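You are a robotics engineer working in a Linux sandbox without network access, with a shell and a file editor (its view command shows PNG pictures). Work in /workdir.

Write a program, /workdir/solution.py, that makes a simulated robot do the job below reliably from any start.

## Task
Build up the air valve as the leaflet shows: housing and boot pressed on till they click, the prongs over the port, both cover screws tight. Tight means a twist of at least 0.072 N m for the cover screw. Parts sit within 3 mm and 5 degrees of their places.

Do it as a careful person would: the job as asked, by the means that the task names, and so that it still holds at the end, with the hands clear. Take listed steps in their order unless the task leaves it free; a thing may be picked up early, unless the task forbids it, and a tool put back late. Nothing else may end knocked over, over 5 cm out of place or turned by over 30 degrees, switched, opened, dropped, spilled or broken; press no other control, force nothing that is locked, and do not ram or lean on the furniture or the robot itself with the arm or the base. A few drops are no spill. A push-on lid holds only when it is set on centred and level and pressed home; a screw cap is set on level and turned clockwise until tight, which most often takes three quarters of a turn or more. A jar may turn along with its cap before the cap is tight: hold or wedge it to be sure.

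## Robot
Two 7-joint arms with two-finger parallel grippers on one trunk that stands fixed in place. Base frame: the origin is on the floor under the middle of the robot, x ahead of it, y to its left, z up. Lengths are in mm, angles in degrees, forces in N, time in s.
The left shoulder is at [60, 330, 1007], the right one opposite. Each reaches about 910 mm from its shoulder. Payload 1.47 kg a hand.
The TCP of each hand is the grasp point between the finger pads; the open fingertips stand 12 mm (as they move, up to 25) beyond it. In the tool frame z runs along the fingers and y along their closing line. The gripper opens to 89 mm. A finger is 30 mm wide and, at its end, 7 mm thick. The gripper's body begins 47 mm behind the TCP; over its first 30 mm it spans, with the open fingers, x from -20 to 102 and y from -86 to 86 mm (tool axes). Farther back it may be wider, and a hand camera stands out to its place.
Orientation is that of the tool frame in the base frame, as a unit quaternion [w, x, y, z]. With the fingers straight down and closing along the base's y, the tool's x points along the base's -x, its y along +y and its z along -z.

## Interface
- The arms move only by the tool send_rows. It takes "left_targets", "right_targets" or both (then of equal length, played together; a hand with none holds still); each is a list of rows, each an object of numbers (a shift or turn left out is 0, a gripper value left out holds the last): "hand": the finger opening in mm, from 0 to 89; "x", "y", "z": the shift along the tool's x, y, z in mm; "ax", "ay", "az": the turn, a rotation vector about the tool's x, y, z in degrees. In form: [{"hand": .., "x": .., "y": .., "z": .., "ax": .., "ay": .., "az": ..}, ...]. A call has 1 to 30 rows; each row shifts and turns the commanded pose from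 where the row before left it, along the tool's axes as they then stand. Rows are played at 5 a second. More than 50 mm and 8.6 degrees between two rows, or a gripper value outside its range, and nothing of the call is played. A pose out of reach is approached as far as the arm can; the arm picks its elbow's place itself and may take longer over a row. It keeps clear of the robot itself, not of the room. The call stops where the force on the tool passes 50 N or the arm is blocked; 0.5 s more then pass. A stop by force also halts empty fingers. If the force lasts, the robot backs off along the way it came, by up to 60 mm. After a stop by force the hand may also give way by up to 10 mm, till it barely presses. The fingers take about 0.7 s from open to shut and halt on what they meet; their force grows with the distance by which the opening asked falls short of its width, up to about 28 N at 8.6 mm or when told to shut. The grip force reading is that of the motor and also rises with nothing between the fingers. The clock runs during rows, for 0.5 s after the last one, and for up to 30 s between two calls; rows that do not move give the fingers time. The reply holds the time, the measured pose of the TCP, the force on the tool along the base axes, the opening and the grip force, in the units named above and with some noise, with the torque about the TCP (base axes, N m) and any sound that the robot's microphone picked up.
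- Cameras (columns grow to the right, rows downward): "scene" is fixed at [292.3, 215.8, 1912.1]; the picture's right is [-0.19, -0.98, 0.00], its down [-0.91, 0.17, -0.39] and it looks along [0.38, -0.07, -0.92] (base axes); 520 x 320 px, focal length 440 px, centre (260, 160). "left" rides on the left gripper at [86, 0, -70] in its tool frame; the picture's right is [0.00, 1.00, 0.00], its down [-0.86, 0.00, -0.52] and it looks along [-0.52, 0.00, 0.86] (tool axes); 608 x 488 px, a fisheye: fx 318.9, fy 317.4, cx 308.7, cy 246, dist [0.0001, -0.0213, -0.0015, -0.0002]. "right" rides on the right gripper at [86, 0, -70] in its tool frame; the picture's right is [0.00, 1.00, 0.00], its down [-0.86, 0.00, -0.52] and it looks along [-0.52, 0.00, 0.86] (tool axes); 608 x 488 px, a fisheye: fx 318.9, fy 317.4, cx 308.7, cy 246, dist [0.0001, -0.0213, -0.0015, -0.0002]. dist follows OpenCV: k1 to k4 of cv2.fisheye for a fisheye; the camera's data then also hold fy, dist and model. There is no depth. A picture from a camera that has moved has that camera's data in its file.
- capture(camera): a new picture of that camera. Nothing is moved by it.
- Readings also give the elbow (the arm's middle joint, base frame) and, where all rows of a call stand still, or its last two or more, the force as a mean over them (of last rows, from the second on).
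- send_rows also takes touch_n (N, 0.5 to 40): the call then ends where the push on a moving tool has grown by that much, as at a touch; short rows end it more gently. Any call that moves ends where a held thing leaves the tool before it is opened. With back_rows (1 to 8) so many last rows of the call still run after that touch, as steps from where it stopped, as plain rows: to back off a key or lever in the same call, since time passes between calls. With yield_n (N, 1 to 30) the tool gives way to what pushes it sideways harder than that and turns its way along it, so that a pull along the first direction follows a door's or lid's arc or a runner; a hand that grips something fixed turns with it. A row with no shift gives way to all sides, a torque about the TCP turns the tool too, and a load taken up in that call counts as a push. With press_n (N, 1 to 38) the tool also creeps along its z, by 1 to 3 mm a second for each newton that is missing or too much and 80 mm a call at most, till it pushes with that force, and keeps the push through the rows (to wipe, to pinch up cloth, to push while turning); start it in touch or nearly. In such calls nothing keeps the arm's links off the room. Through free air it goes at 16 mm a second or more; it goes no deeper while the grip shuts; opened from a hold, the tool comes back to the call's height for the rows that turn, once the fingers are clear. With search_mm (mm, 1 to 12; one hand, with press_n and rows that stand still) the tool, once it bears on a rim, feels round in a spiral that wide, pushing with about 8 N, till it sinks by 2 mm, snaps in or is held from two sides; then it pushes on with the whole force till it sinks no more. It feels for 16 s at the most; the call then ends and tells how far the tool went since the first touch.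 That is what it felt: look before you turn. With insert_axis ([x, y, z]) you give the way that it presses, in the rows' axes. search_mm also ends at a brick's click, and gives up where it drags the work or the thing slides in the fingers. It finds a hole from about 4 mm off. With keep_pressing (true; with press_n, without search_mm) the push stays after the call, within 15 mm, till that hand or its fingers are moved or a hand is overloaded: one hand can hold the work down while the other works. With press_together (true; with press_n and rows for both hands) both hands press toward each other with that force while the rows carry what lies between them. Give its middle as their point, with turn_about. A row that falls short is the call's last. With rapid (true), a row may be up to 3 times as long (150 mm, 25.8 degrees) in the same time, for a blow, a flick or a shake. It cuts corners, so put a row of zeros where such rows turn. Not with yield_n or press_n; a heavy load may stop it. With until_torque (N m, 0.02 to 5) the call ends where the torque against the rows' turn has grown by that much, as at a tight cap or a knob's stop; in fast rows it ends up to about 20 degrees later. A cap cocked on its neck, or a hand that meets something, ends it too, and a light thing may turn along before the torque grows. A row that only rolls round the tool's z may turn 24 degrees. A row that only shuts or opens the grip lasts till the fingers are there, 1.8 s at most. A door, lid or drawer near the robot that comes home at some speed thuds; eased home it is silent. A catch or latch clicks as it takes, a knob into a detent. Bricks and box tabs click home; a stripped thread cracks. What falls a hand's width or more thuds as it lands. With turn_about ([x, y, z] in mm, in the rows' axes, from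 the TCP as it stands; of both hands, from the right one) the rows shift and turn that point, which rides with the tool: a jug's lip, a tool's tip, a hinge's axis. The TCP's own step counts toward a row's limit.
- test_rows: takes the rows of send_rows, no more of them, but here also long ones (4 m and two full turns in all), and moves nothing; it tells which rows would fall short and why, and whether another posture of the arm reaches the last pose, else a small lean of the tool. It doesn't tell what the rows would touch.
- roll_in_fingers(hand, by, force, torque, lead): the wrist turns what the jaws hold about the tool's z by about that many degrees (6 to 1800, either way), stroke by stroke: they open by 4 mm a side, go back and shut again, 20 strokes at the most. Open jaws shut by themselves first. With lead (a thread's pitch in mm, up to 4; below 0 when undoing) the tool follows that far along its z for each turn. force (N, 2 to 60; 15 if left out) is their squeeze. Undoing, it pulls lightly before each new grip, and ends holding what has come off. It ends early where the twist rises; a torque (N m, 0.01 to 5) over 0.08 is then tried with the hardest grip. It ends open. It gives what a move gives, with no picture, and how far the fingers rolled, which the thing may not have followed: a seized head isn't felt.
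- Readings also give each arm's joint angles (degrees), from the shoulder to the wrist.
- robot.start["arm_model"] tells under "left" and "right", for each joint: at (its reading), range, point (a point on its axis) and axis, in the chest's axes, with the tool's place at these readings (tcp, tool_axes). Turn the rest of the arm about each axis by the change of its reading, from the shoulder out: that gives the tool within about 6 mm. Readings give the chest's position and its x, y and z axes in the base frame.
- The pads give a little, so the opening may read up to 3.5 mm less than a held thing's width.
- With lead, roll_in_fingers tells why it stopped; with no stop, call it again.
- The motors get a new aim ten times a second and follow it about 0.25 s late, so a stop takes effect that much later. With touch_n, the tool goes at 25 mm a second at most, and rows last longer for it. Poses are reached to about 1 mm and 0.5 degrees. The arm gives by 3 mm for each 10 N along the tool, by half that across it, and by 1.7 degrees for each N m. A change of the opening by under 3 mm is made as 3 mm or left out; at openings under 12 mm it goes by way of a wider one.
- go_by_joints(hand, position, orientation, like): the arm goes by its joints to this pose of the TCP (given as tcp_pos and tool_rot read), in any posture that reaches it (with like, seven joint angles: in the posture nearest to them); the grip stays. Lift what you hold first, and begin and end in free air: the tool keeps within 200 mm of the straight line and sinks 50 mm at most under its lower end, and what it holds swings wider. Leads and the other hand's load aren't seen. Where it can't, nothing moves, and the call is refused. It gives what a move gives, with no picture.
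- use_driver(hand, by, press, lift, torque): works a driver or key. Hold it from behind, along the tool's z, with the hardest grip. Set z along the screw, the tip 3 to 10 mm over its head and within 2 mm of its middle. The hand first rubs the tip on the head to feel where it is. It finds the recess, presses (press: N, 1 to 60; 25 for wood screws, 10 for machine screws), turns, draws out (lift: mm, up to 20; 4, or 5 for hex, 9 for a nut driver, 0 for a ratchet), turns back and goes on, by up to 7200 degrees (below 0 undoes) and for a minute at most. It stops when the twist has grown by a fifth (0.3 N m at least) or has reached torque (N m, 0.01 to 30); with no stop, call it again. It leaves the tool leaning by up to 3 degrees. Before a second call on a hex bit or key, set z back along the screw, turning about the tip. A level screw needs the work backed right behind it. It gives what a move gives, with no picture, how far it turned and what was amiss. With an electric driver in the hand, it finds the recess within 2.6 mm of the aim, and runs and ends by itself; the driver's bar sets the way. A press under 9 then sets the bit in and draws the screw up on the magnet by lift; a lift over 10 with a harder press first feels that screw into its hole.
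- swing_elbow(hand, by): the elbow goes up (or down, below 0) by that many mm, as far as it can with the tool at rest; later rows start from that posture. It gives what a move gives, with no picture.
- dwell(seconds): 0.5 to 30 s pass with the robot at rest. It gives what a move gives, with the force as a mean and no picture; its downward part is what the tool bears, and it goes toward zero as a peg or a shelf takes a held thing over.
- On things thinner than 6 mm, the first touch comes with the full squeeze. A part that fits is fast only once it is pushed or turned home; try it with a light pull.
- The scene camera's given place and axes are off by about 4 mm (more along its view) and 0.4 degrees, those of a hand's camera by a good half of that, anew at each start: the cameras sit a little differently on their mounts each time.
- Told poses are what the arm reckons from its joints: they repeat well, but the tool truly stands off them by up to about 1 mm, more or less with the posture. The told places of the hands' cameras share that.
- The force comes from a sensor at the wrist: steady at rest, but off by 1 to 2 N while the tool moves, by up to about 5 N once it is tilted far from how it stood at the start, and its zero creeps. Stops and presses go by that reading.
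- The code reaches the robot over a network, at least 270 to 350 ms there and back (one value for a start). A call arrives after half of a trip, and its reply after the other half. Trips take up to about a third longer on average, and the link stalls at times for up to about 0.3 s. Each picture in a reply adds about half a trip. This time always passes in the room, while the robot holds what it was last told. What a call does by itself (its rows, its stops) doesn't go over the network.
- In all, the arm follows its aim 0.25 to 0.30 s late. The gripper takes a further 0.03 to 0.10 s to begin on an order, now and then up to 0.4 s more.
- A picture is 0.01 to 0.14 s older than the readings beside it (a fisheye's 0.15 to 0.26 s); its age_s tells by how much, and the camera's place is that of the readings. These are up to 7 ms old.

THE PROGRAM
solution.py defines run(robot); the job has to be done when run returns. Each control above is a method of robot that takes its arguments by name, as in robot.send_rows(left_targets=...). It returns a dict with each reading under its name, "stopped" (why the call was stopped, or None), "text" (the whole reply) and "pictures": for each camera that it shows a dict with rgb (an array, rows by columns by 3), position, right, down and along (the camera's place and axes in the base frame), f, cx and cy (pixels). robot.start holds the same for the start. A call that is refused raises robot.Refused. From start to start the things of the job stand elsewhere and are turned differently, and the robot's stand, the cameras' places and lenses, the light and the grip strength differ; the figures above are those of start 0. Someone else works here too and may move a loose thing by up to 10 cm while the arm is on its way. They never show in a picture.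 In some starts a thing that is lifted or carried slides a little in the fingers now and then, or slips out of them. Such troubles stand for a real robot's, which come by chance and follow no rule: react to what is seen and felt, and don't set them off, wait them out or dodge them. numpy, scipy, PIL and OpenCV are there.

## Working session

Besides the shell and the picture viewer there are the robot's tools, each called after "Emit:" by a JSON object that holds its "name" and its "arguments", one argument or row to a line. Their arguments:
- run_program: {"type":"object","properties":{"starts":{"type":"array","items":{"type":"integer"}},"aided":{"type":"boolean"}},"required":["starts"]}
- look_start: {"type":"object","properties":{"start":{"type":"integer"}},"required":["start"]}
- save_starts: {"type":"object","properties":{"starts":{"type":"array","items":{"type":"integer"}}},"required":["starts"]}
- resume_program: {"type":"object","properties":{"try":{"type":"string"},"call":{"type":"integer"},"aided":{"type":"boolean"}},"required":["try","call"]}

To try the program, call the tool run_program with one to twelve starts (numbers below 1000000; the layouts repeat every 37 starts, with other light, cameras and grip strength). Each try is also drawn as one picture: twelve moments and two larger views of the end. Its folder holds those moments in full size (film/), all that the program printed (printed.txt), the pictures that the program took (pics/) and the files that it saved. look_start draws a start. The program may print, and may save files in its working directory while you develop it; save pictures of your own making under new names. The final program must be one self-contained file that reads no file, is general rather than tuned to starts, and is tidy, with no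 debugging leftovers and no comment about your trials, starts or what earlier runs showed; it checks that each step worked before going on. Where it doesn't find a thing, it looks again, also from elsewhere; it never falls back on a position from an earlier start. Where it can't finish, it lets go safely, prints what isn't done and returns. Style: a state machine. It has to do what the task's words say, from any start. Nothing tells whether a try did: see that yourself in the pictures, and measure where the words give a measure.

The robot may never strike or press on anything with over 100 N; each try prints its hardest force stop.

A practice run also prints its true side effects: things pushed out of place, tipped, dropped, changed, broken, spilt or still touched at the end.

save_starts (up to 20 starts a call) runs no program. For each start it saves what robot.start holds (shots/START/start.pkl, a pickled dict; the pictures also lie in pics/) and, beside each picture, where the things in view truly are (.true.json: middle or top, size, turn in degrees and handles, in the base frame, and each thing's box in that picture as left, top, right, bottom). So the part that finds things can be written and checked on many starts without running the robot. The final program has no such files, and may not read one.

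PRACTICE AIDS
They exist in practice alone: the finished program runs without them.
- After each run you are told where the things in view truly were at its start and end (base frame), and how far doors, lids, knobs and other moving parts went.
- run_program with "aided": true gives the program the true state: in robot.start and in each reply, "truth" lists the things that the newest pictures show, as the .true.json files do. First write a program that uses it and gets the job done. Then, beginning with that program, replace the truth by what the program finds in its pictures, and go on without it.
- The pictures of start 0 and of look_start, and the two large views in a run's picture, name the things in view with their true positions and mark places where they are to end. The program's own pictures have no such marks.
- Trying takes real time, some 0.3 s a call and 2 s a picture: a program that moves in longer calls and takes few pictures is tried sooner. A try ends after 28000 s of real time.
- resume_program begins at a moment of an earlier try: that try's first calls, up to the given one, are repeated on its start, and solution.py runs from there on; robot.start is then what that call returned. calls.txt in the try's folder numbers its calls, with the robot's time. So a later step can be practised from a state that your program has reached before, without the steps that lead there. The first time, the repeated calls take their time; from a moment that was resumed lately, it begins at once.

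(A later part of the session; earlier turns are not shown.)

```bash
cd /workdir; cat > stats.py <<'E'
import json,glob,pickle
import numpy as np
short={'inlet poppet':'pop','inlet spring':'isp','piston spring':'psp','valve piston':'pis','rubber buffer':'buf','top cover':'cov','piston housing':'hou','dust boot':'boot','cover screw':'scr'}
for s in range(40):
    d={}
    for c in ['scene','left','right']:
        for t in json.load(open(f'shots/{s}/pics/000_{c}.true.json'))['things']:
            d[(t['name'],tuple(t['centre']))]=t
    g=[t for t in d.values() if t['name']=='fibre gasket'][0]
    b=np.array(g['centre'][:2])+[55,-315]
    o=f'{s} B{b.astype(int).tolist()} '
    for n in short:
        for t in d.values():
            if t['name']==n:
                r=np.array(t['centre'][:2])-b
                if t['tilt']>0 or n in('top cover','piston housing') and abs(t['yaw']+90)>2: o+=f"{short[n]}({r[0]:.0f},{r[1]:.0f},z{t['centre'][2]:.0f},y{t['yaw']:.0f},t{t['tilt']}) "
    for n,ref in [('plunger',(0,-252)),('thrust ring',(62,-318)),('cross screwdriver',(-75,-225))]:
        for t in d.values():
            if t['name']==n and (np.abs(np.array(t['centre'][:2])-b-ref).max()>1.5 or t['tilt']>0): o+=f' !!{n}'
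    print(o)
E
python3 stats.py
```

```text
0 B[695, 130] hou(73,202,z780,y-169,t0) scr(-110,-68,z743,y-174,t80) 
1 B[645, 80] isp(131,271,z752,y92,t90) hou(123,158,z775,y-88,t23) scr(-77,-87,z755,y171,t80) 
2 B[695, 130] cov(66,-163,z767,y93,t0) scr(-135,146,z743,y-89,t80) 
3 B[645, 80] 
4 B[645, -20] pis(82,379,z765,y-125,t27) cov(98,-157,z767,y-78,t0) scr(-110,5,z749,y155,t21) 
5 B[595, 130] cov(-141,-19,z760,y-101,t12) boot(-4,-371,z757,y127,t31) 
6 B[545, -70] hou(82,165,z780,y-142,t0) boot(41,-373,z757,y97,t28) scr(-138,-175,z743,y-112,t80) 
7 B[595, 30] psp(-132,174,z754,y-87,t90) scr(-130,-95,z743,y130,t80) 
8 B[545, -20] scr(-141,-211,z743,y-140,t80) 
9 B[645, -70] boot(-40,-376,z756,y-49,t25) scr(-78,-53,z755,y-87,t80) 
10 B[595, 30] hou(71,185,z780,y-36,t0) 
11 B[595, -70] scr(-119,-96,z743,y137,t80) 
12 B[595, 30] 
13 B[595, -20] 
14 B[695, 80] 
15 B[695, 130] isp(-129,100,z752,y90,t90) 
16 B[645, -70] psp(-146,99,z754,y89,t90) cov(84,-192,z767,y167,t0) hou(96,196,z780,y97,t0) boot(-83,-372,z757,y-60,t30) scr(-126,-104,z743,y-155,t80) scr(-140,-38,z743,y63,t80) 
17 B[595, -20] 
18 B[645, 30] 
19 B[545, -70] isp(-137,223,z752,y90,t90) hou(7,167,z780,y-120,t0) boot(-67,-370,z758,y136,t35) 
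20 B[545, 30] psp(-134,185,z754,y-89,t90) boot(11,-408,z750,y80,t180) scr(137,-277,z743,y-2,t80) 
21 B[645, -20] isp(-138,351,z752,y-87,t90) hou(-94,188,z781,y-146,t3) scr(-130,-144,z743,y-178,t80) 
22 B[645, 30] pis(39,381,z764,y32,t32) scr(86,-11,z755,y59,t80) 
23 B[695, 80] isp(-132,197,z752,y87,t90) scr(-39,-99,z755,y151,t80) 
24 B[595, 130] hou(79,164,z780,y-128,t0) scr(-147,-132,z744,y-158,t79) 
25 B[695, -20] psp(33,402,z754,y-175,t90) hou(64,195,z780,y8,t0) boot(-23,-374,z756,y169,t27) 
26 B[595, -70] psp(-142,227,z754,y-87,t90) cov(43,-153,z767,y-16,t0) scr(-142,-36,z743,y-106,t80) scr(-134,5,z743,y-142,t80) 
27 B[695, -20] 
28 B[695, 80] scr(-116,-125,z743,y-68,t80) 
29 B[645, 30] boot(-27,-371,z757,y178,t33) scr(-124,-38,z743,y94,t80) 
30 B[645, -20] isp(131,379,z752,y-54,t90) 
31 B[595, -20] cov(117,18,z765,y-90,t14) hou(93,166,z780,y69,t0) scr(-152,-15,z743,y-148,t80) scr(-141,-94,z743,y-163,t80) 
32 B[695, -20] scr(-117,-67,z749,y180,t180) 
33 B[545, 30] 
34 B[645, -70] boot(23,-375,z756,y-70,t26) 
35 B[595, 30] 
36 B[645, 130] cov(71,-158,z767,y176,t0) scr(-35,-94,z756,y103,t79) 
37 B[695, 130] hou(73,202,z780,y-169,t0) scr(-110,-68,z743,y-174,t80) 
38 B[645, 80] isp(131,271,z752,y92,t90) hou(123,158,z775,y-88,t23) 
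39 B[695, 130] cov(66,-163,z767,y93,t0) 
```

```bash
cd /workdir; mkdir -p dev; cat > dev/base0.py <<'E'
import numpy as np, cv2, math, pickle, time
from scipy.spatial.transform import Rotation as Rot
def qR(q): return Rot.from_quat([q[1],q[2],q[3],q[0]]).as_matrix()
def Rq(R):
    x,y,z,w=Rot.from_matrix(R).as_quat(); return [float(w),float(x),float(y),float(z)]
def rv(v): return Rot.from_rotvec(np.radians(v)).as_matrix()
DOWN=np.diag([-1.,1,-1])
def down(yaw=0,pitch=0,roll=0): return rv([0,0,yaw])@DOWN@rv([0,pitch,0])@rv([roll,0,0])
CAM=np.array([86.,0,-70])
class Arm:
    def __init__(s,robot,name):
        s.r=robot;s.n=name;s.upd(robot.start)
    def upd(s,d):
        s.d=d;s.p=np.array(d[s.n+'_tcp_pos']);s.R=qR(d[s.n+'_tool_rot']);s.gap=d[s.n+'_finger_gap'];s.F=np.array(d[s.n+'_ft_force']);s.q=d[s.n+'_joint angles']
    def rows(s,p,R,step=45,ast=8,hand=None):
        p=np.array(p,float)
        w=Rot.from_matrix(s.R.T@R).as_rotvec(degrees=True)
        n=max(1,int(np.ceil(np.linalg.norm(p-s.p)/step)),int(np.ceil(np.linalg.norm(w)/ast)))
        out=[];Rc=s.R
        for i in range(n):
            d=Rc.T@(p-s.p)/n
            r=dict(zip(['x','y','z','ax','ay','az'],map(float,[*d,*(w/n)])))
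            if hand is not None: r['hand']=float(hand)
            out.append(r);Rc=Rc@rv(w/n)
        return out
    def send(s,rows,**k):
        d=s.r.send_rows(**{s.n+'_targets':rows},**k);s.upd(d);return d
    def go(s,p,R=None,step=45,hand=None,**k):
        if R is None:R=s.R
        rows=s.rows(p,R,step,hand=hand)
        for i in range(0,len(rows),30):
            d=s.send(rows[i:i+30],**k)
            if d['stopped']:break
        print(s.n,'go',np.round(p,1),'err',np.round(s.p-p,1),np.round(Rot.from_matrix(s.R@R.T).as_rotvec(degrees=True),1),'F',s.F,'gap',s.gap,d['stopped'],'t',d['time_s'],list(d.get('pictures',{})))
        return d
    def look(s,target,dist,yaw=0,pitch=0):
        R=down(yaw,pitch)
        al=R@np.array([-.518,0,.855])
        s.go(np.array(target)-al*dist-R@CAM,R)
        s.r.dwell(seconds=0.5)
        return s.r.capture(camera=s.n)
E
cat dev/base0.py > solution.py; cat >> solution.py <<'E'
def run(robot):
    L=Arm(robot,'left');R=Arm(robot,'right')
    print([a for a in dir(robot) if a[0]!='_'])
    d=L.go([500,250,1100],down())
    print(d['text']); print(d.keys())
    d=robot.capture(camera='left'); print(d['text']); print(d.keys())
    print(robot.start.get('truth'))
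    L.look([643,80,800],330,0,0)
    L.look([900,150,880],330,0,-25)
    L.look([900,150,880],230,0,-25)
    d=robot.test_rows(left_targets=[{'z':-50}]); print(d)
E
```

```text
(no output)
```

Emit:
{"name": "run_program", "arguments": {
  "starts": [3],
  "aided": true
}}

```text
start 3: the program ran to its end; ended at 15 s after 12 calls; force stops 0; side effects: none; picture: runs/004_start3/film.png
truly, at the start (base frame, mm): inlet spring middle [758.0, 457.0, 755.0], turned -7.0 degrees; inlet poppet middle [547.0, 194.0, 770.0], turned 137.0 degrees; fibre gasket middle [590.0, 395.0, 761.0], turned -90.0 degrees; piston spring middle [563.0, 468.0, 758.0], turned 25.0 degrees; valve piston middle [666.0, 406.0, 775.0], turned -178.0 degrees; rubber buffer middle [629.0, -300.0, 747.0], turned 42.0 degrees; thrust ring middle [707.0, -238.0, 762.0], turned -90.0 degrees; top cover middle [693.0, -70.0, 767.0], turned -90.0 degrees; plunger middle [645.0, -172.0, 771.0], turned -90.0 degrees; piston housing middle [703.0, 297.0, 780.0], turned -90.0 degrees; dust boot middle [699.0, -189.0, 762.0], turned -90.0 degrees; cross screwdriver middle [570.0, -145.0, 767.0], turned -90.0 degrees; mounted air valve middle [643.0, 80.0, 802.0], turned -90.0 degrees; valve board middle [645.0, 80.0, 752.0], turned -90.0 degrees
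truly, at the end (base frame, mm): inlet spring middle [758.0, 457.0, 755.0], turned -7.0 degrees; inlet poppet middle [547.0, 194.0, 770.0], turned 137.0 degrees; fibre gasket middle [590.0, 395.0, 761.0], turned -90.0 degrees; piston spring middle [563.0, 468.0, 758.0], turned 25.0 degrees; valve piston middle [666.0, 406.0, 775.0], turned -178.0 degrees; rubber buffer middle [629.0, -300.0, 747.0], turned 42.0 degrees; thrust ring middle [707.0, -238.0, 762.0], turned -90.0 degrees; top cover middle [693.0, -70.0, 767.0], turned -90.0 degrees; plunger middle [645.0, -172.0, 771.0], turned -90.0 degrees; piston housing middle [703.0, 297.0, 780.0], turned -90.0 degrees; cover screw middle [780.0, -22.0, 744.0], turned 89.0 degrees; cover screw middle [791.0, 60.0, 743.0], turned 125.0 degrees; dust boot middle [699.0, -189.0, 762.0], turned -90.0 degrees; valve leaflet middle [942.0, 22.0, 873.0], turned -90.0 degrees; mounted air valve middle [643.0, 80.0, 802.0], turned -90.0 degrees; valve board middle [645.0, 80.0, 752.0], turned -90.0 degrees
 None t 8.8 []
left go [816.4 150.  980.8] err [-0.1  0.   0.4] [0.1 0.  0.1] F [-0.1  0.   0. ] gap 88.7 None t 13.0 []
{'stopped': None, 'text': 'every row is in reach', 'every row is in reach': '', 'truth': [{'name': 'inlet spring', 'centre': [758.0, 457.0, 755.0], 'size': [25.0, 25.0, 30.0], 'yaw': -7.0, 'tilt': 0, 'foot_top_z': [740.0, 770.0]}, {'name': 'inlet poppet', 'centre': [547.0, 194.0, 770.0], 'size': [33.0, 33.0, 37.0], 'yaw': 137.0, 'tilt': 0, 'foot_top_z': [752.0, 789.0]}, {'name': 'fibre gasket', 'centre': [590.0, 395.0, 761.0], 'size': [64.0, 64.0, 2.0], 'yaw': -90.0, 'tilt': 0, 'foot_top_z': [760.0, 762.0]}, {'name': 'piston spring', 'centre': [563.0, 468.0, 758.0], 'size': [30.0, 30.0, 35.0], 'yaw': 25.0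, 'tilt': 0, 'foot_top_z': [740.0, 775.0]}, {'name': 'valve piston', 'centre': [666.0, 406.0, 775.0], 'size': [61.0, 61.0, 46.0], 'yaw': -178.0, 'tilt': 0, 'foot_top_z': [752.0, 798.0]}, {'name': 'rubber buffer', 'centre': [629.0, -300.0, 747.0], 'size': [34.0, 34.0, 14.0], 'yaw': 42.0, 'tilt': 0, 'foot_top_z': [740.0, 754.0]}, {'name': 'thrust ring', 'centre': [707.0, -238.0, 762.0], 'size': [38.0, 38.0, 5.0], 'yaw': -90.0, 'tilt': 0, 'foot_top_z': [760.0, 765.0]}, {'name': 'top cover', 'centre': [693.0, -70.0, 767.0], 'size': [114.0, 89.0, 31.0], 'yaw': -90.0, 'tilt': 0, 'foot_top_z': [752.0, 783.0]}, {'name': 'plunger', 'centre': [645.0, -172.0, 771.0], 'size': [12.0, 12.0, 38.0], 'yaw': -90.0, 'tilt': 0, 'foot_top_z': [752.0, 790.0]}, {'name': 'piston housing', 'centre': [703.0, 297.0, 780.0], 'size': [128.0, 104.0, 56.0], 'yaw': -90.0, 'tilt': 0, 'foot_top_z': [752.0, 808.0]}, {'name': 'cover screw', 'centre': [780.0, -22.0, 744.0], 'size': [9.0, 9.0, 18.0], 'yaw': 89.0, 'tilt': 79, 'foot_top_z': [737.0, 750.0]}, {'name': 'cover screw', 'centre': [791.0, 60.0, 743.0], 'size': [9.0, 9.0, 18.0], 'yaw': 125.0, 'tilt': 80, 'foot_top_z': [736.0, 751.0]}, {'name': 'dust boot', 'centre': [699.0, -189.0, 762.0], 'size': [33.0, 33.0, 21.0], 'yaw': -90.0, 'tilt': 0, 'foot_top_z': [752.0, 773.0]}, {'name': 'valve leaflet', 'centre': [942.0, 22.0, 873.0], 'size': [420.0, 193.0, 265.0], 'yaw': -90.0, 'tilt': 0, 'foot_top_z': [740.0, 1005.0]}, {'name': 'mounted air valve', 'centre': [643.0, 80.0, 802.0], 'size': [140.0, 114.0, 100.0], 'yaw': -90.0, 'tilt': 0, 'foot_top_z': [752.0, 852.0]}, {'name': 'valve board', 'centre': [645.0, 80.0, 752.0], 'size': [720.0, 210.0, 24.0], 'yaw': -90.0, 'tilt': 0, 'foot_top_z': [740.0, 764.0]}], 'pictures': {}}
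```

```bash
cd /workdir; ls -R runs/004_start3 | head -50; cut -c1-600 runs/004_start3/printed.txt | head -40; cat runs/004_start3/calls.txt | cut -c1-200
```

```text
runs/004_start3:
calls.txt
film
film.png
pics
printed.txt
solution.py

runs/004_start3/film:
00_0s.png
01_0s.png
02_6s.png
03_6s.png
04_6s.png
05_6s.png
06_13s.png
07_13s.png
08_13s.png
09_13s.png
10_15s.png
11_15s.png

runs/004_start3/pics:
000_left.json
000_left.png
000_right.json
000_right.png
000_scene.json
000_scene.png
002_left.json
002_left.png
006_left.json
006_left.png
009_left.json
009_left.png
013_left.json
013_left.png
['Refused', 'start']
left go [ 500  250 1100] err [ 0.3  1.1 -0.1] [0.  0.2 0.2] F [ 0.1  0.7 -0.3] gap 88.7 None t 1.4 []
time_s: 1.4
left_tcp_pos: [500.3, 251.1, 1099.9]
left_tool_rot: [-0.002, -0.002, 1.0, 0.0]
left_ft_force: [0.1, 0.7, -0.3]
left_ft_torque: [-0.1, 0.0, 0.0]
left_finger_gap: 88.7
left_grasp_force: 0.1
left_joint angles: [97.9, -26.5, -69.5, 100.1, -24.7, 90.0, -149.2]
left_elbow: [124.1, 435.9, 1277.0]
right_tcp_pos: [444.9, -125.9, 1048.8]
right_tool_rot: [-0.001, 0.0, 1.0, -0.001]
right_ft_force: [0.2, 0.1, 0.1]
right_ft_torque: [-0.02, 0.02, 0.0]
right_finger_gap: 88.7
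right_grasp_force: 0.0
right_joint angles: [45.4, -8.8, -16.2, 112.6, -2.5, 75.9, -149.9]
right_elbow: [74.0, -337.2, 1303.9]
left joints allow a turn about the tool's z of: [50.0, -340.0]
chest position: [0.1, 0.0, 1007.0]
chest axes: [[1.0, 0.0, 0.0], [0.0, 1.0, -0.0001], [0.0, 0.0001, 1.0]]
dict_keys(['stopped', 'text', 'time_s', 'left_tcp_pos', 'left_tool_rot', 'left_ft_force', 'left_ft_torque', 'left_finger_gap', 'left_grasp_force', 'left_joint angles', 'left_elbow', 'right_tcp_pos', 'right_tool_rot', 'right_ft_force', 'right_ft_torque', 'right_finger_gap', 'right_grasp_force', 'right_joint angles', 'right_elbow', "left joints allow a turn about the tool's z of", 'chest position', 'chest axes', 'truth', 'pictures'])
taken
dict_keys(['stopped', 'text', 'taken', 'truth', 'pictures'])
[{'name': 'inlet spring', 'centre': [758.0, 457.0, 755.0], 'size': [25.0, 25.0, 30.0], 'yaw': -7.0, 'tilt': 0, 'foot_top_z': [740.0, 770.0]}, {'name': 'inlet poppet', 'centre': [547.0, 194.0, 770.0], 'size': [33.0, 33.0, 37.0], 'yaw': 137.0, 'tilt': 0, 'foot_top_z': [752.0, 789.0]}, {'name': 'fibre gasket', 'centre': [590.0, 395.0, 761.0], 'size': [64.0, 64.0, 2.0], 'yaw': -90.0, 'tilt': 0, 'foot_top_z': [760.0, 762.0]}, {'name': 'piston spring', 'centre': [563.0, 468.0, 758.0], 'size': [30.0, 30.0, 35.0], 'yaw': 25.0, 'tilt': 0, 'foot_top_z': [740.0, 775.0]}, {'name': 'valve piston', 'centre'
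left go [ 558.1   80.  1012.2] err [-0.4  0.4  0.8] [ 0.  -0.6 -0.1] F [-0.3  0.  -0.3] gap 88.7 None t 4.5 []
left go [ 733.4  150.  1036.4] err [ 0.  -1.9 -1.4] [ 0.   0.3 -0.1] F [ 0.2  0.3 -0.4] gap 88.7 None t 8.8 []
left go [816.4 150.  980.8] err [-0.1  0.   0.4] [0.1 0.  0.1] F [-0.1  0.   0. ] gap 88.7 None t 13.0 []
{'stopped': None, 'text': 'every row is in reach', 'every row is in reach': '', 'truth': [{'name': 'inlet spring', 'centre': [758.0, 457.0, 755.0], 'size': [25.0, 25.0, 30.0], 'yaw': -7.0, 'tilt': 0, 'foot_top_z': [740.0, 770.0]}, {'name': 'inlet poppet', 'centre': [547.0, 194.0, 770.0], 'size': [33.0, 33.0, 37.0], 'yaw': 137.0, 'tilt': 0, 'foot_top_z': [752.0, 789.0]}, {'name': 'fibre gasket', 'centre': [590.0, 395.0, 761.0], 'size': [64.0, 64.0, 2.0], 'yaw': -90.0, 'tilt': 0, 'foot_top_z': [760.0, 762.0]}, {'name': 'piston spring', 'centre': [563.0, 468.0, 758.0], 'size': [30.0, 30.0, 35.0],
1 1.4 s send_rows
2 1.7 s capture
3 4.5 s send_rows
4 5.8 s dwell
5 6.1 s capture
6 8.8 s send_rows
7 10.2 s dwell
8 10.6 s capture
9 13.0 s send_rows
10 14.3 s dwell
11 14.6 s capture
12 15.1 s test_rows
```

```bash
cd /workdir; python3 - <<'E'
import cv2,numpy as np
a=cv2.imread('runs/004_start3/pics/013_left.png')
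cv2.imwrite('v/a.png',cv2.resize(a[::-1,::-1],None,fx=2.5,fy=2.5,interpolation=cv2.INTER_CUBIC))
a=cv2.imread('runs/004_start3/pics/006_left.png')
cv2.imwrite('v/b.png',cv2.resize(a[::-1,::-1],None,fx=2,fy=2,interpolation=cv2.INTER_CUBIC))
E
```

```text
(no output)
```

View /workdir/v/a.png

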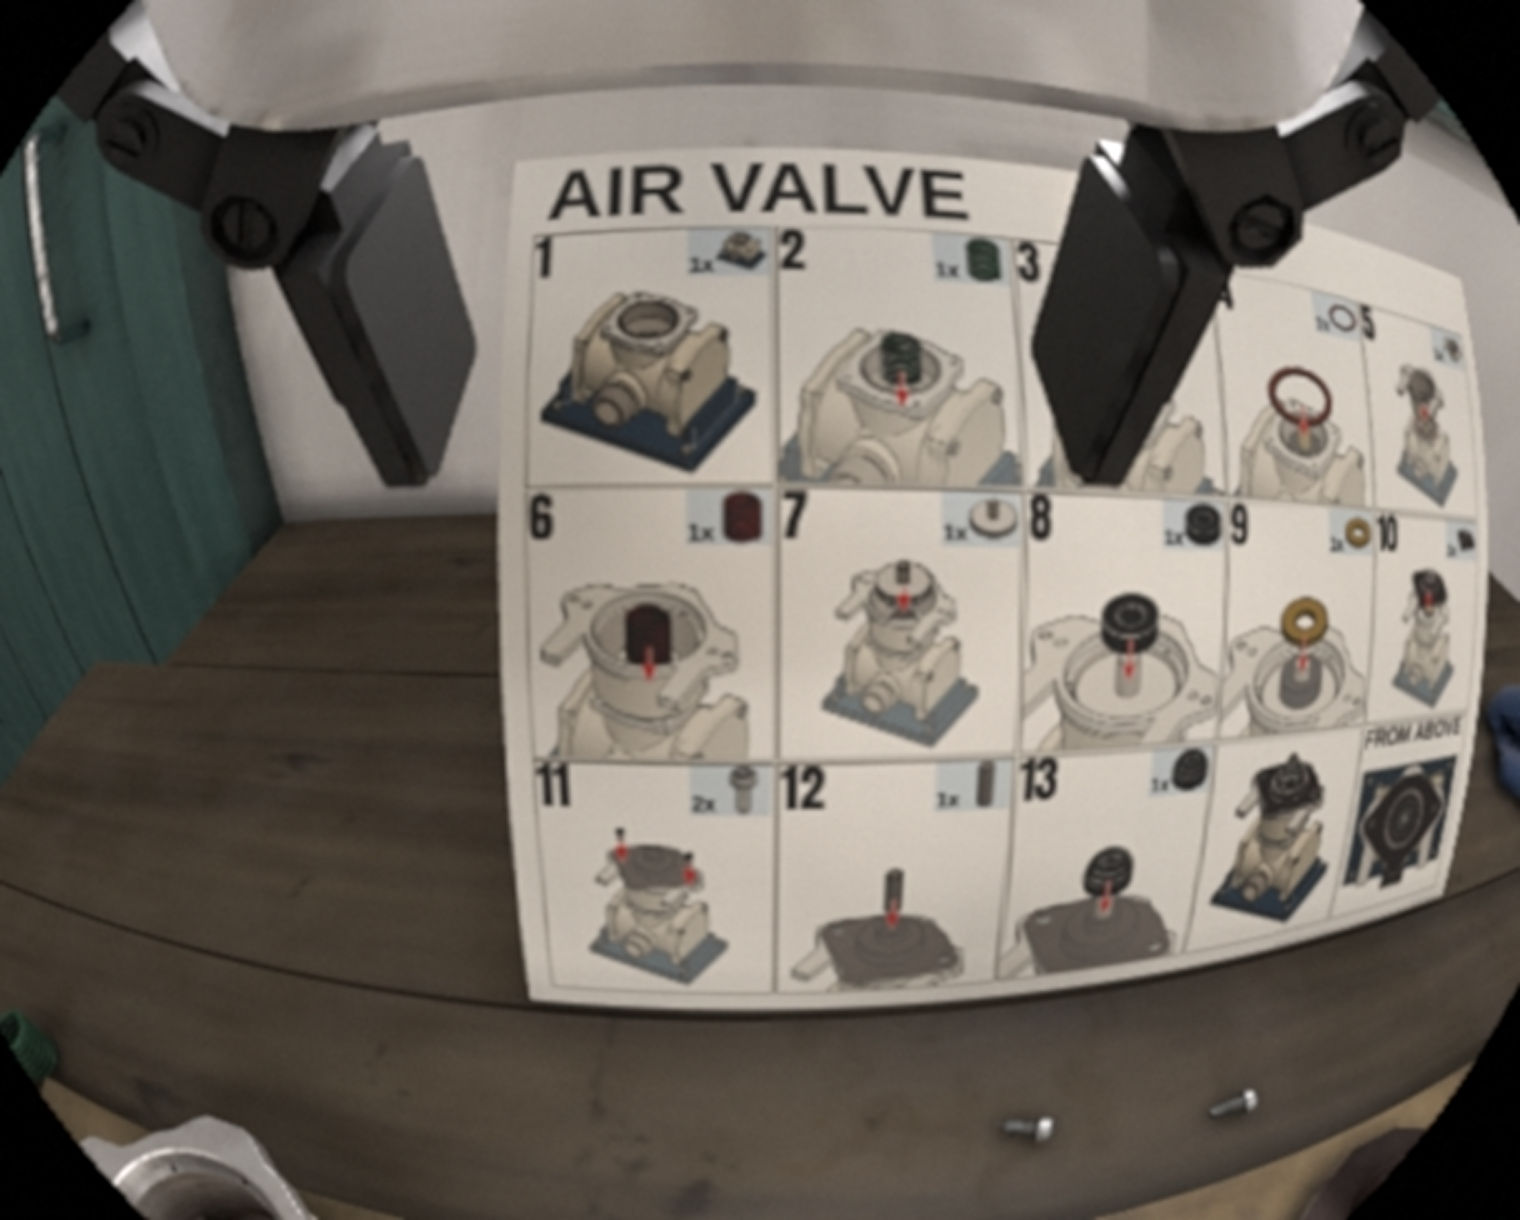

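View /workdir/runs/004_start3/film.png

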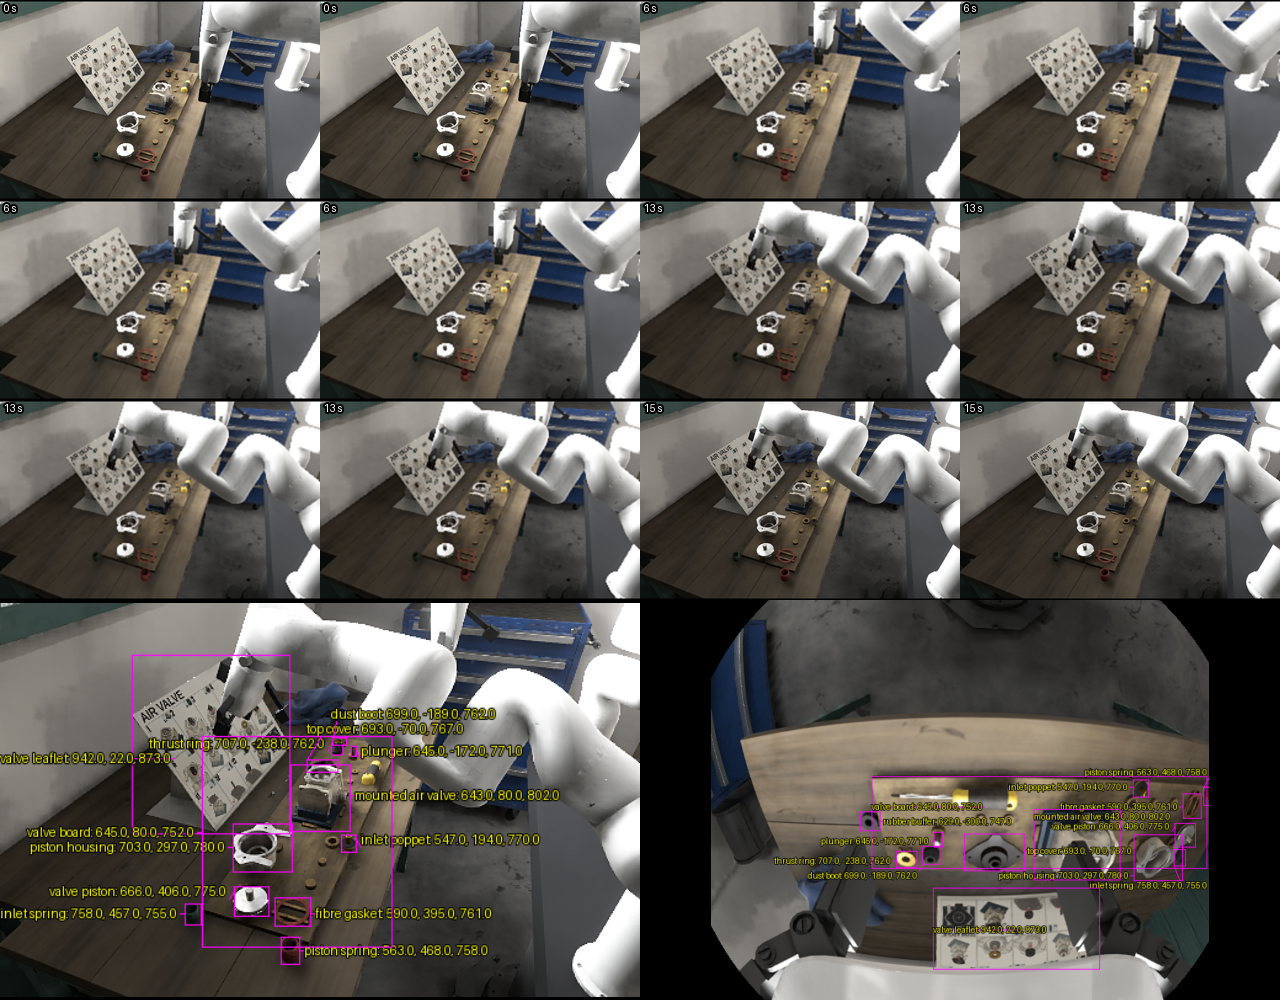

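```bash
cd /workdir; cat dev/base0.py > solution.py; cat >> solution.py <<'E'
def run(robot):
    L=Arm(robot,'left');R=Arm(robot,'right')
    R.go([400,-450,1100],down())
    log=[]
    def shot(A,name,t,dist,yaw,pitch=0):
        d=A.look(t,dist,yaw,pitch)
        log.append(dict(name=name,t=t,pic=d['pictures'][A.n],p=A.p,R=A.R,q=A.q,hand=A.n))
        pickle.dump(log,open('log.pkl','wb'))
    for name,t,dist in [('body',[643,80,850],180),('poppet',[547,194,770],165),('psp',[563,468,758],165),('gasket',[590,395,761],165),('piston',[666,406,775],165),('isp',[758,457,755],165),('housing',[703,297,790],175)]:
        L.go(L.p*[1,1,0]+[0,0,930])
        for yaw,pitch in [(0,0),(0,31),(-80,0)]:
            shot(L,name,t,dist+(pitch>0)*-10,yaw,pitch)
        L.go(L.p*[1,1,0]+[0,0,930],down())
    L.go([400,450,1100],down())
    for name,t,dist in [('body',[643,80,850],180),('cover',[693,-70,770],175),('screw',[780,-22,744],165),('plunger',[645,-172,771],165),('boot',[699,-189,762],165),('ring',[707,-238,762],165),('buffer',[629,-300,747],165),('driver',[570,-145,767],200)]:
        R.go(R.p*[1,1,0]+[0,0,930])
        R.go([t[0],t[1],930])
        for yaw,pitch in [(0,0),(0,31),(80 if name!='screw' else 30,0)]:
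            shot(R,name,t,dist+(pitch>0)*-10,yaw,pitch)
        R.go(R.p*[1,1,0]+[0,0,930],down())
E
cat > dev/vt.py <<'E'
import numpy as np, cv2, pickle
def proj(pic,P):
    P=np.asarray(P,float)-pic['position']
    x,y,z=P@pic['right'],P@pic['down'],P@pic['along']
    if pic.get('model')!='fisheye':
        return np.stack([pic['cx']+pic['f']*x/z,pic['cy']+pic['f']*y/z],-1)
    r=np.hypot(x,y)+1e-9;t=np.arctan2(r,z);k=pic['dist'];t2=t*t
    d=t*(1+t2*(k[0]+t2*(k[1]+t2*(k[2]+t2*k[3]))))/r
    return np.stack([pic['cx']+pic['f']*x*d,pic['cy']+pic['fy']*y*d],-1)
def crop(pic,c,half=40,n=480,grid=10,gamma=.75):
    c=np.array(c,float);a=c-pic['position'];a/=np.linalg.norm(a)
    r=-(pic['right']-a*(a@pic['right']));r/=np.linalg.norm(r);d=np.cross(a,r)
    g=(np.arange(n)-n/2+.5)*2*half/n
    P=c+g[None,:,None]*r+g[:,None,None]*d
    uv=proj(pic,P).astype(np.float32)
    im=cv2.remap(pic['rgb'],uv[...,0],uv[...,1],cv2.INTER_CUBIC)[...,::-1].copy()
    im=(255*(im/255.)**gamma).astype(np.uint8)
    if grid:
        for k in np.arange(-(half//grid)*grid,half+1,grid):
            p=int(n/2+k*n/2/half);l=10 if k==0 else 5
            cv2.line(im,(p,0),(p,l),(0,255,0));cv2.line(im,(0,p),(l,p),(0,255,0))
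    return im
def plane(pic,c,half=40,n=480,grid=10,gamma=.75):
    c=np.array(c,float)
    g=(np.arange(n)-n/2+.5)*2*half/n
    P=c+g[None,:,None]*np.array([0,-1,0])+g[:,None,None]*np.array([-1,0,0])
    uv=proj(pic,P).astype(np.float32)
    im=cv2.remap(pic['rgb'],uv[...,0],uv[...,1],cv2.INTER_CUBIC)[...,::-1].copy()
    im=(255*(im/255.)**gamma).astype(np.uint8)
    if grid:
        G=np.arange(-(half//grid)*grid,half+1,grid)
        for k in G:
            for j in G:
                cv2.circle(im,(int(n/2+k*n/2/half),int(n/2+j*n/2/half)),1+(k==0 and j==0),(0,255,0),-1)
    return im
def tile(ims,cols,fn=None):
    ims=list(ims)
    while len(ims)%cols: ims.append(np.zeros_like(ims[0]))
    o=np.vstack([np.hstack(ims[i:i+cols]) for i in range(0,len(ims),cols)])
    if fn: cv2.imwrite(fn,o)
    return o
E
```

```text
(no output)
```

Emit:
{"name": "run_program", "arguments": {
  "starts": [3]
}}

```text
start 3: the program ran to its end; ended at 227 s after 175 calls; force stops 0; side effects: none; picture: runs/005_start3/film.png
truly, at the start (base frame, mm): inlet spring middle [758.0, 457.0, 755.0], turned -7.0 degrees; inlet poppet middle [547.0, 194.0, 770.0], turned 137.0 degrees; fibre gasket middle [590.0, 395.0, 761.0], turned -90.0 degrees; piston spring middle [563.0, 468.0, 758.0], turned 25.0 degrees; valve piston middle [666.0, 406.0, 775.0], turned -178.0 degrees; rubber buffer middle [629.0, -300.0, 747.0], turned 42.0 degrees; thrust ring middle [707.0, -238.0, 762.0], turned -90.0 degrees; top cover middle [693.0, -70.0, 767.0], turned -90.0 degrees; plunger middle [645.0, -172.0, 771.0], turned -90.0 degrees; piston housing middle [703.0, 297.0, 780.0], turned -90.0 degrees; dust boot middle [699.0, -189.0, 762.0], turned -90.0 degrees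; cross screwdriver middle [570.0, -145.0, 767.0], turned -90.0 degrees; mounted air valve middle [643.0, 80.0, 802.0], turned -90.0 degrees; valve board middle [645.0, 80.0, 752.0], turned -90.0 degrees
truly, at the end (base frame, mm): inlet spring middle [758.0, 457.0, 755.0], turned -7.0 degrees; inlet poppet middle [547.0, 194.0, 770.0], turned 137.0 degrees; fibre gasket middle [590.0, 395.0, 761.0], turned -90.0 degrees; piston spring middle [563.0, 468.0, 758.0], turned 25.0 degrees; valve piston middle [666.0, 406.0, 775.0], turned -178.0 degrees; rubber buffer middle [629.0, -300.0, 747.0], turned 42.0 degrees; thrust ring middle [707.0, -238.0, 762.0], turned -90.0 degrees; top cover middle [693.0, -70.0, 767.0], turned -90.0 degrees; plunger middle [645.0, -172.0, 771.0], turned -90.0 degrees; piston housing middle [703.0, 297.0, 780.0], turned -90.0 degrees; cover screw middle [780.0, -22.0, 744.0], turned 89.0 degrees; dust boot middle [699.0, -189.0, 762.0], turned -90.0 degrees; cross screwdriver middle [570.0, -145.0, 767.0], turned -90.0 degrees; mounted air valve middle [643.0, 80.0, 802.0], turned -90.0 degrees; valve board middle [645.0, 80.0, 752.0], turned -90.0 degrees; blue shorts middle [845.0, -424.0, 773.0], its own corners (two of the hem, then the upper outer ends) [[837.0, -476.0, 741.0], [954.0, -471.0, 741.0], [968.0, -363.0, 743.0], [819.0, -336.0, 743.0]], the middle of its top edge [924.0, -408.0, 741.0], 18% lying open
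e t 168.6 []
right go [ 699.5 -189.   833.1] err [ 1.3  0.4 -0.2] [-0.3 -0.2 -0.2] F [ 0.3 -0.2  0. ] gap 88.7 None t 170.1 []
right go [ 736.1 -189.   812.7] err [-22.5  -0.2  13.2] [ -0.1 -19.5  -0.1] F [ 0.6 -0.1  0.1] gap 88.7 None t 173.3 []
right go [ 699.1 -188.5  833.1] err [ 8.3 -0.2 -5.1] [ -4.9   5.9 -48.9] F [ 0.5 -0.5  0.1] gap 88.7 None t 176.9 []
right go [ 707.4 -188.7  930. ] err [-0.3 -0.6  0.3] [ 0.  -0.3 -0.1] F [ 0.4 -0.4  0.1] gap 88.7 None t 180.5 []
right go [ 707.1 -189.3  930. ] err [0.  0.4 0.1] [-0.   0.1  0.1] F [ 0.4 -0.2  0. ] gap 88.7 None t 181.6 []
right go [ 707 -238  930] err [-0.2  1.   0.2] [-0.   0.   0.1] F [ 0.1 -0.2  0.2] gap 88.7 None t 182.8 []
right go [ 707.5 -238.   833.1] err [ 0.7 -0.6  0.2] [-0.2  0.   0. ] F [ 0.4 -0.2  0. ] gap 88.7 None t 184.4 []
right go [ 744.1 -238.   812.7] err [-23.7  -0.7  12.7] [ -0.1 -19.2   0.1] F [ 0.3 -0.6  0.3] gap 88.7 None t 187.7 []
right go [ 707.1 -237.5  833.1] err [ 9.3 -0.2 -5.4] [ -5.3   6.6 -54.1] F [0.4 0.  0.3] gap 88.7 None t 191.1 []
right go [ 716.4 -237.7  930. ] err [0.3 0.2 0.3] [0. 0. 0.] F [ 0.4 -0.5  0.1] gap 88.7 None t 194.8 []
right go [ 716.7 -237.5  930. ] err [-0.4 -0.4 -0.1] [0.  0.1 0.1] F [ 0.4 -0.4  0. ] gap 88.7 None t 195.8 []
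right go [ 629 -300  930] err [ 0.   0.7 -0.4] [ 0.  -0.3 -0. ] F [ 0.1 -0.2  0.4] gap 88.7 None t 197.2 []
right go [ 629.5 -300.   818.1] err [-0.3  0.   0.7] [-0.1  0.2  0.1] F [ 0.5 -0.3  0.4] gap 88.7 None t 198.7 []
right go [ 666.1 -300.   797.7] err [-7.   1.7  2.7] [ 0.1 -3.8  0.1] F [0.6 0.1 0.3] gap 88.7 None t 202.2 []
right go [ 629.1 -299.5  818.1] err [ 19.4  -1.2 -10.9] [-11.9  14.2 -49.8] F [ 0.3 -0.6  0.2] gap 88.7 None t 205.8 []
right go [ 648.5 -300.7  930. ] err [ 0.4 -0.6 -0.2] [0. 0. 0.] F [ 0.8 -0.8  0. ] gap 88.7 None t 209.4 []
right go [ 648.9 -301.3  930. ] err [-0.1  0.5 -0.4] [0.  0.1 0.1] F [ 0.6 -0.4  0.1] gap 88.7 None t 210.5 []
right go [ 570 -145  930] err [ 0.2 -0.4  0.1] [-0.2 -0.1 -0.1] F [ 0.3 -0.8  0.2] gap 88.7 None t 212.1 []
right go [ 552.4 -145.   868. ] err [-0.6  1.4  0.2] [-0.1  0.   0.2] F [ 0.5 -0.4  0.1] gap 88.7 None t 213.4 []
right go [ 607.  -145.   852.6] err [ 0.  -1.6 -0.3] [ 0.2 -0.1 -0.3] F [ 0.6 -0.3  0.1] gap 88.7 None t 217.6 []
right go [ 566.9 -162.3  868. ] err [13.8  5.2 -5.4] [ -6.6   8.8 -25.8] F [ 0.2 -0.4 -0.2] gap 88.7 None t 221.9 []
right go [ 580.7 -157.1  930. ] err [-0.3  0.2  0.1] [-0.1 -0.1  0.1] F [ 0.4 -0.3  0.1] gap 88.7 None t 226.8 []
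```

```bash
cd /workdir; ls runs runs/*/ | tail -20; grep -v "None t" runs/005*/printed.txt
```

```text
runs/002_start1/:
pics

runs/004_start3/:
calls.txt
film
film.png
pics
printed.txt
solution.py

runs/005_start3/:
calls.txt
film
film.png
log.pkl
pics
printed.txt
solution.py
```

```bash
cd /workdir; cat > /tmp/a.py <<'E'
import sys; sys.path.insert(0,'dev')
from vt import *
log=pickle.load(open('runs/005_start3/log.pkl','rb'))
for i,l in enumerate(log): print(i,l['name'],np.round(l['p']),np.round(l['pic']['along'],2),l['q']) if i%3 else None
tile([crop(log[i]['pic'],log[i]['t'],60,500) for i in [0,1,2,18,19,20]],3,'v/a.png')
tile([crop(log[i]['pic'],log[i]['t'],25 if i<9 or i>14 else 40,380) for i in [3,6,12,15,4,7,13,16,5,8,14,17]],4,'v/b.png')
E
python3 /tmp/a.py
```

```text
1 body [649.  79. 928.] [ 0.37 -0.   -0.93] [175.2, -64.7, -108.0, 48.9, -53.0, 101.1, -138.3]
2 body [644.  84. 932.] [ 0.29 -0.35 -0.89] [168.6, -82.1, -70.7, 61.6, -90.2, 114.4, -175.4]
4 poppet [584. 194. 822.] [ 0.    0.01 -1.  ] [158.3, -92.6, -75.5, 60.0, -77.4, 125.0, -134.1]
5 poppet [558. 194. 834.] [ 0.15 -0.34 -0.93] [141.6, -96.3, -72.9, 97.9, -88.7, 117.1, -175.2]
7 psp [600. 467. 809.] [ 0.  0. -1.] [138.9, -87.3, -85.0, 53.1, -83.1, 125.9, -165.1]
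8 psp [591. 470. 813.] [ 0.08 -0.09 -0.99] [129.6, -89.8, -80.4, 70.3, -87.4, 123.9, -175.5]
10 gasket [627. 395. 812.] [ 0.  0. -1.] [151.7, -87.5, -82.8, 41.9, -84.9, 126.6, -163.0]
11 gasket [617. 394. 816.] [ 0.11 -0.13 -0.98] [137.9, -91.2, -77.3, 68.8, -89.2, 123.3, -175.1]
13 piston [688. 406. 834.] [ 0.21  0.01 -0.98] [162.4, -84.3, -79.5, 23.1, -95.6, 118.5, -173.8]
14 piston [685. 407. 835.] [ 0.24 -0.07 -0.97] [151.1, -86.3, -78.1, 43.1, -93.4, 117.6, -175.6]
16 isp [760. 457. 825.] [ 0.5   0.01 -0.87] [154.5, -86.1, -81.3, 29.7, -95.7, 99.2, -175.9]
17 isp [759. 457. 825.] [ 0.5  -0.   -0.86] [151.3, -86.5, -81.2, 35.2, -95.6, 99.0, -175.1]
19 housing [716. 297. 862.] [ 0.32 -0.   -0.95] [169.5, -80.2, -88.4, 25.1, -83.6, 111.8, -164.1]
20 housing [711. 298. 864.] [ 0.34 -0.16 -0.93] [156.8, -83.4, -79.5, 47.9, -89.5, 111.2, -175.4]
22 body [637.  71. 931.] [ 0.52  0.   -0.85] [41.0, 65.5, -30.5, 23.7, 27.6, 93.6, -150.8]
23 body [637.  71. 934.] [ 0.44  0.28 -0.85] [33.3, 67.0, 9.5, 18.3, -8.8, 94.6, -176.5]
25 cover [698. -70. 910.] [ 0.45 -0.   -0.89] [19.7, 67.2, 10.8, 21.1, -8.6, 96.0, -156.5]
26 cover [695. -72. 880.] [ 0.37  0.32 -0.87] [-3.2, 82.0, 99.7, 46.0, -90.1, 104.4, -175.3]
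28 screw [709. -64. 927.] [ 0.52  0.   -0.86] [11.3, 75.6, 94.2, 21.3, -88.3, 105.0, -146.7]
29 screw [709. -63. 925.] [ 0.52  0.01 -0.86] [11.5, 75.8, 94.1, 21.1, -88.3, 104.7, -147.2]
31 plunger [ 669. -171.  829.] [ 0.18  0.   -0.98] [0.1, 82.1, 85.1, 24.5, -73.0, 113.7, -153.2]
32 plunger [ 657. -172.  836.] [ 0.24  0.28 -0.93] [-21.2, 86.4, 99.1, 64.9, -86.0, 109.6, -175.2]
34 boot [ 714. -189.  826.] [ 0.34  0.   -0.94] [-1.9, 84.4, 95.6, 25.5, -87.8, 107.9, -155.0]
35 boot [ 707. -189.  828.] [ 0.33  0.24 -0.91] [-15.1, 86.0, 97.5, 50.1, -89.2, 105.4, -175.4]
37 ring [ 720. -239.  825.] [ 0.33  0.   -0.94] [-5.5, 84.3, 95.4, 25.0, -88.5, 108.5, -159.6]
38 ring [ 716. -238.  828.] [ 0.34  0.2  -0.92] [-18.1, 86.1, 98.0, 48.0, -89.9, 106.4, -175.3]
40 buffer [ 659. -298.  800.] [ 0.07  0.   -1.  ] [-9.0, 85.9, 90.4, 22.5, -81.7, 120.3, -164.4]
41 buffer [ 648. -301.  807.] [ 0.17  0.18 -0.97] [-32.2, 89.1, 98.5, 65.1, -86.8, 115.1, -175.3]
43 driver [ 607. -147.  852.] [ 0.01  0.   -1.  ] [-6.3, 83.9, 96.2, 38.1, -71.7, 123.8, -140.4]
44 driver [ 581. -157.  863.] [ 0.15  0.35 -0.93] [-29.2, 93.2, 109.7, 86.8, -88.0, 118.5, -175.2]
```

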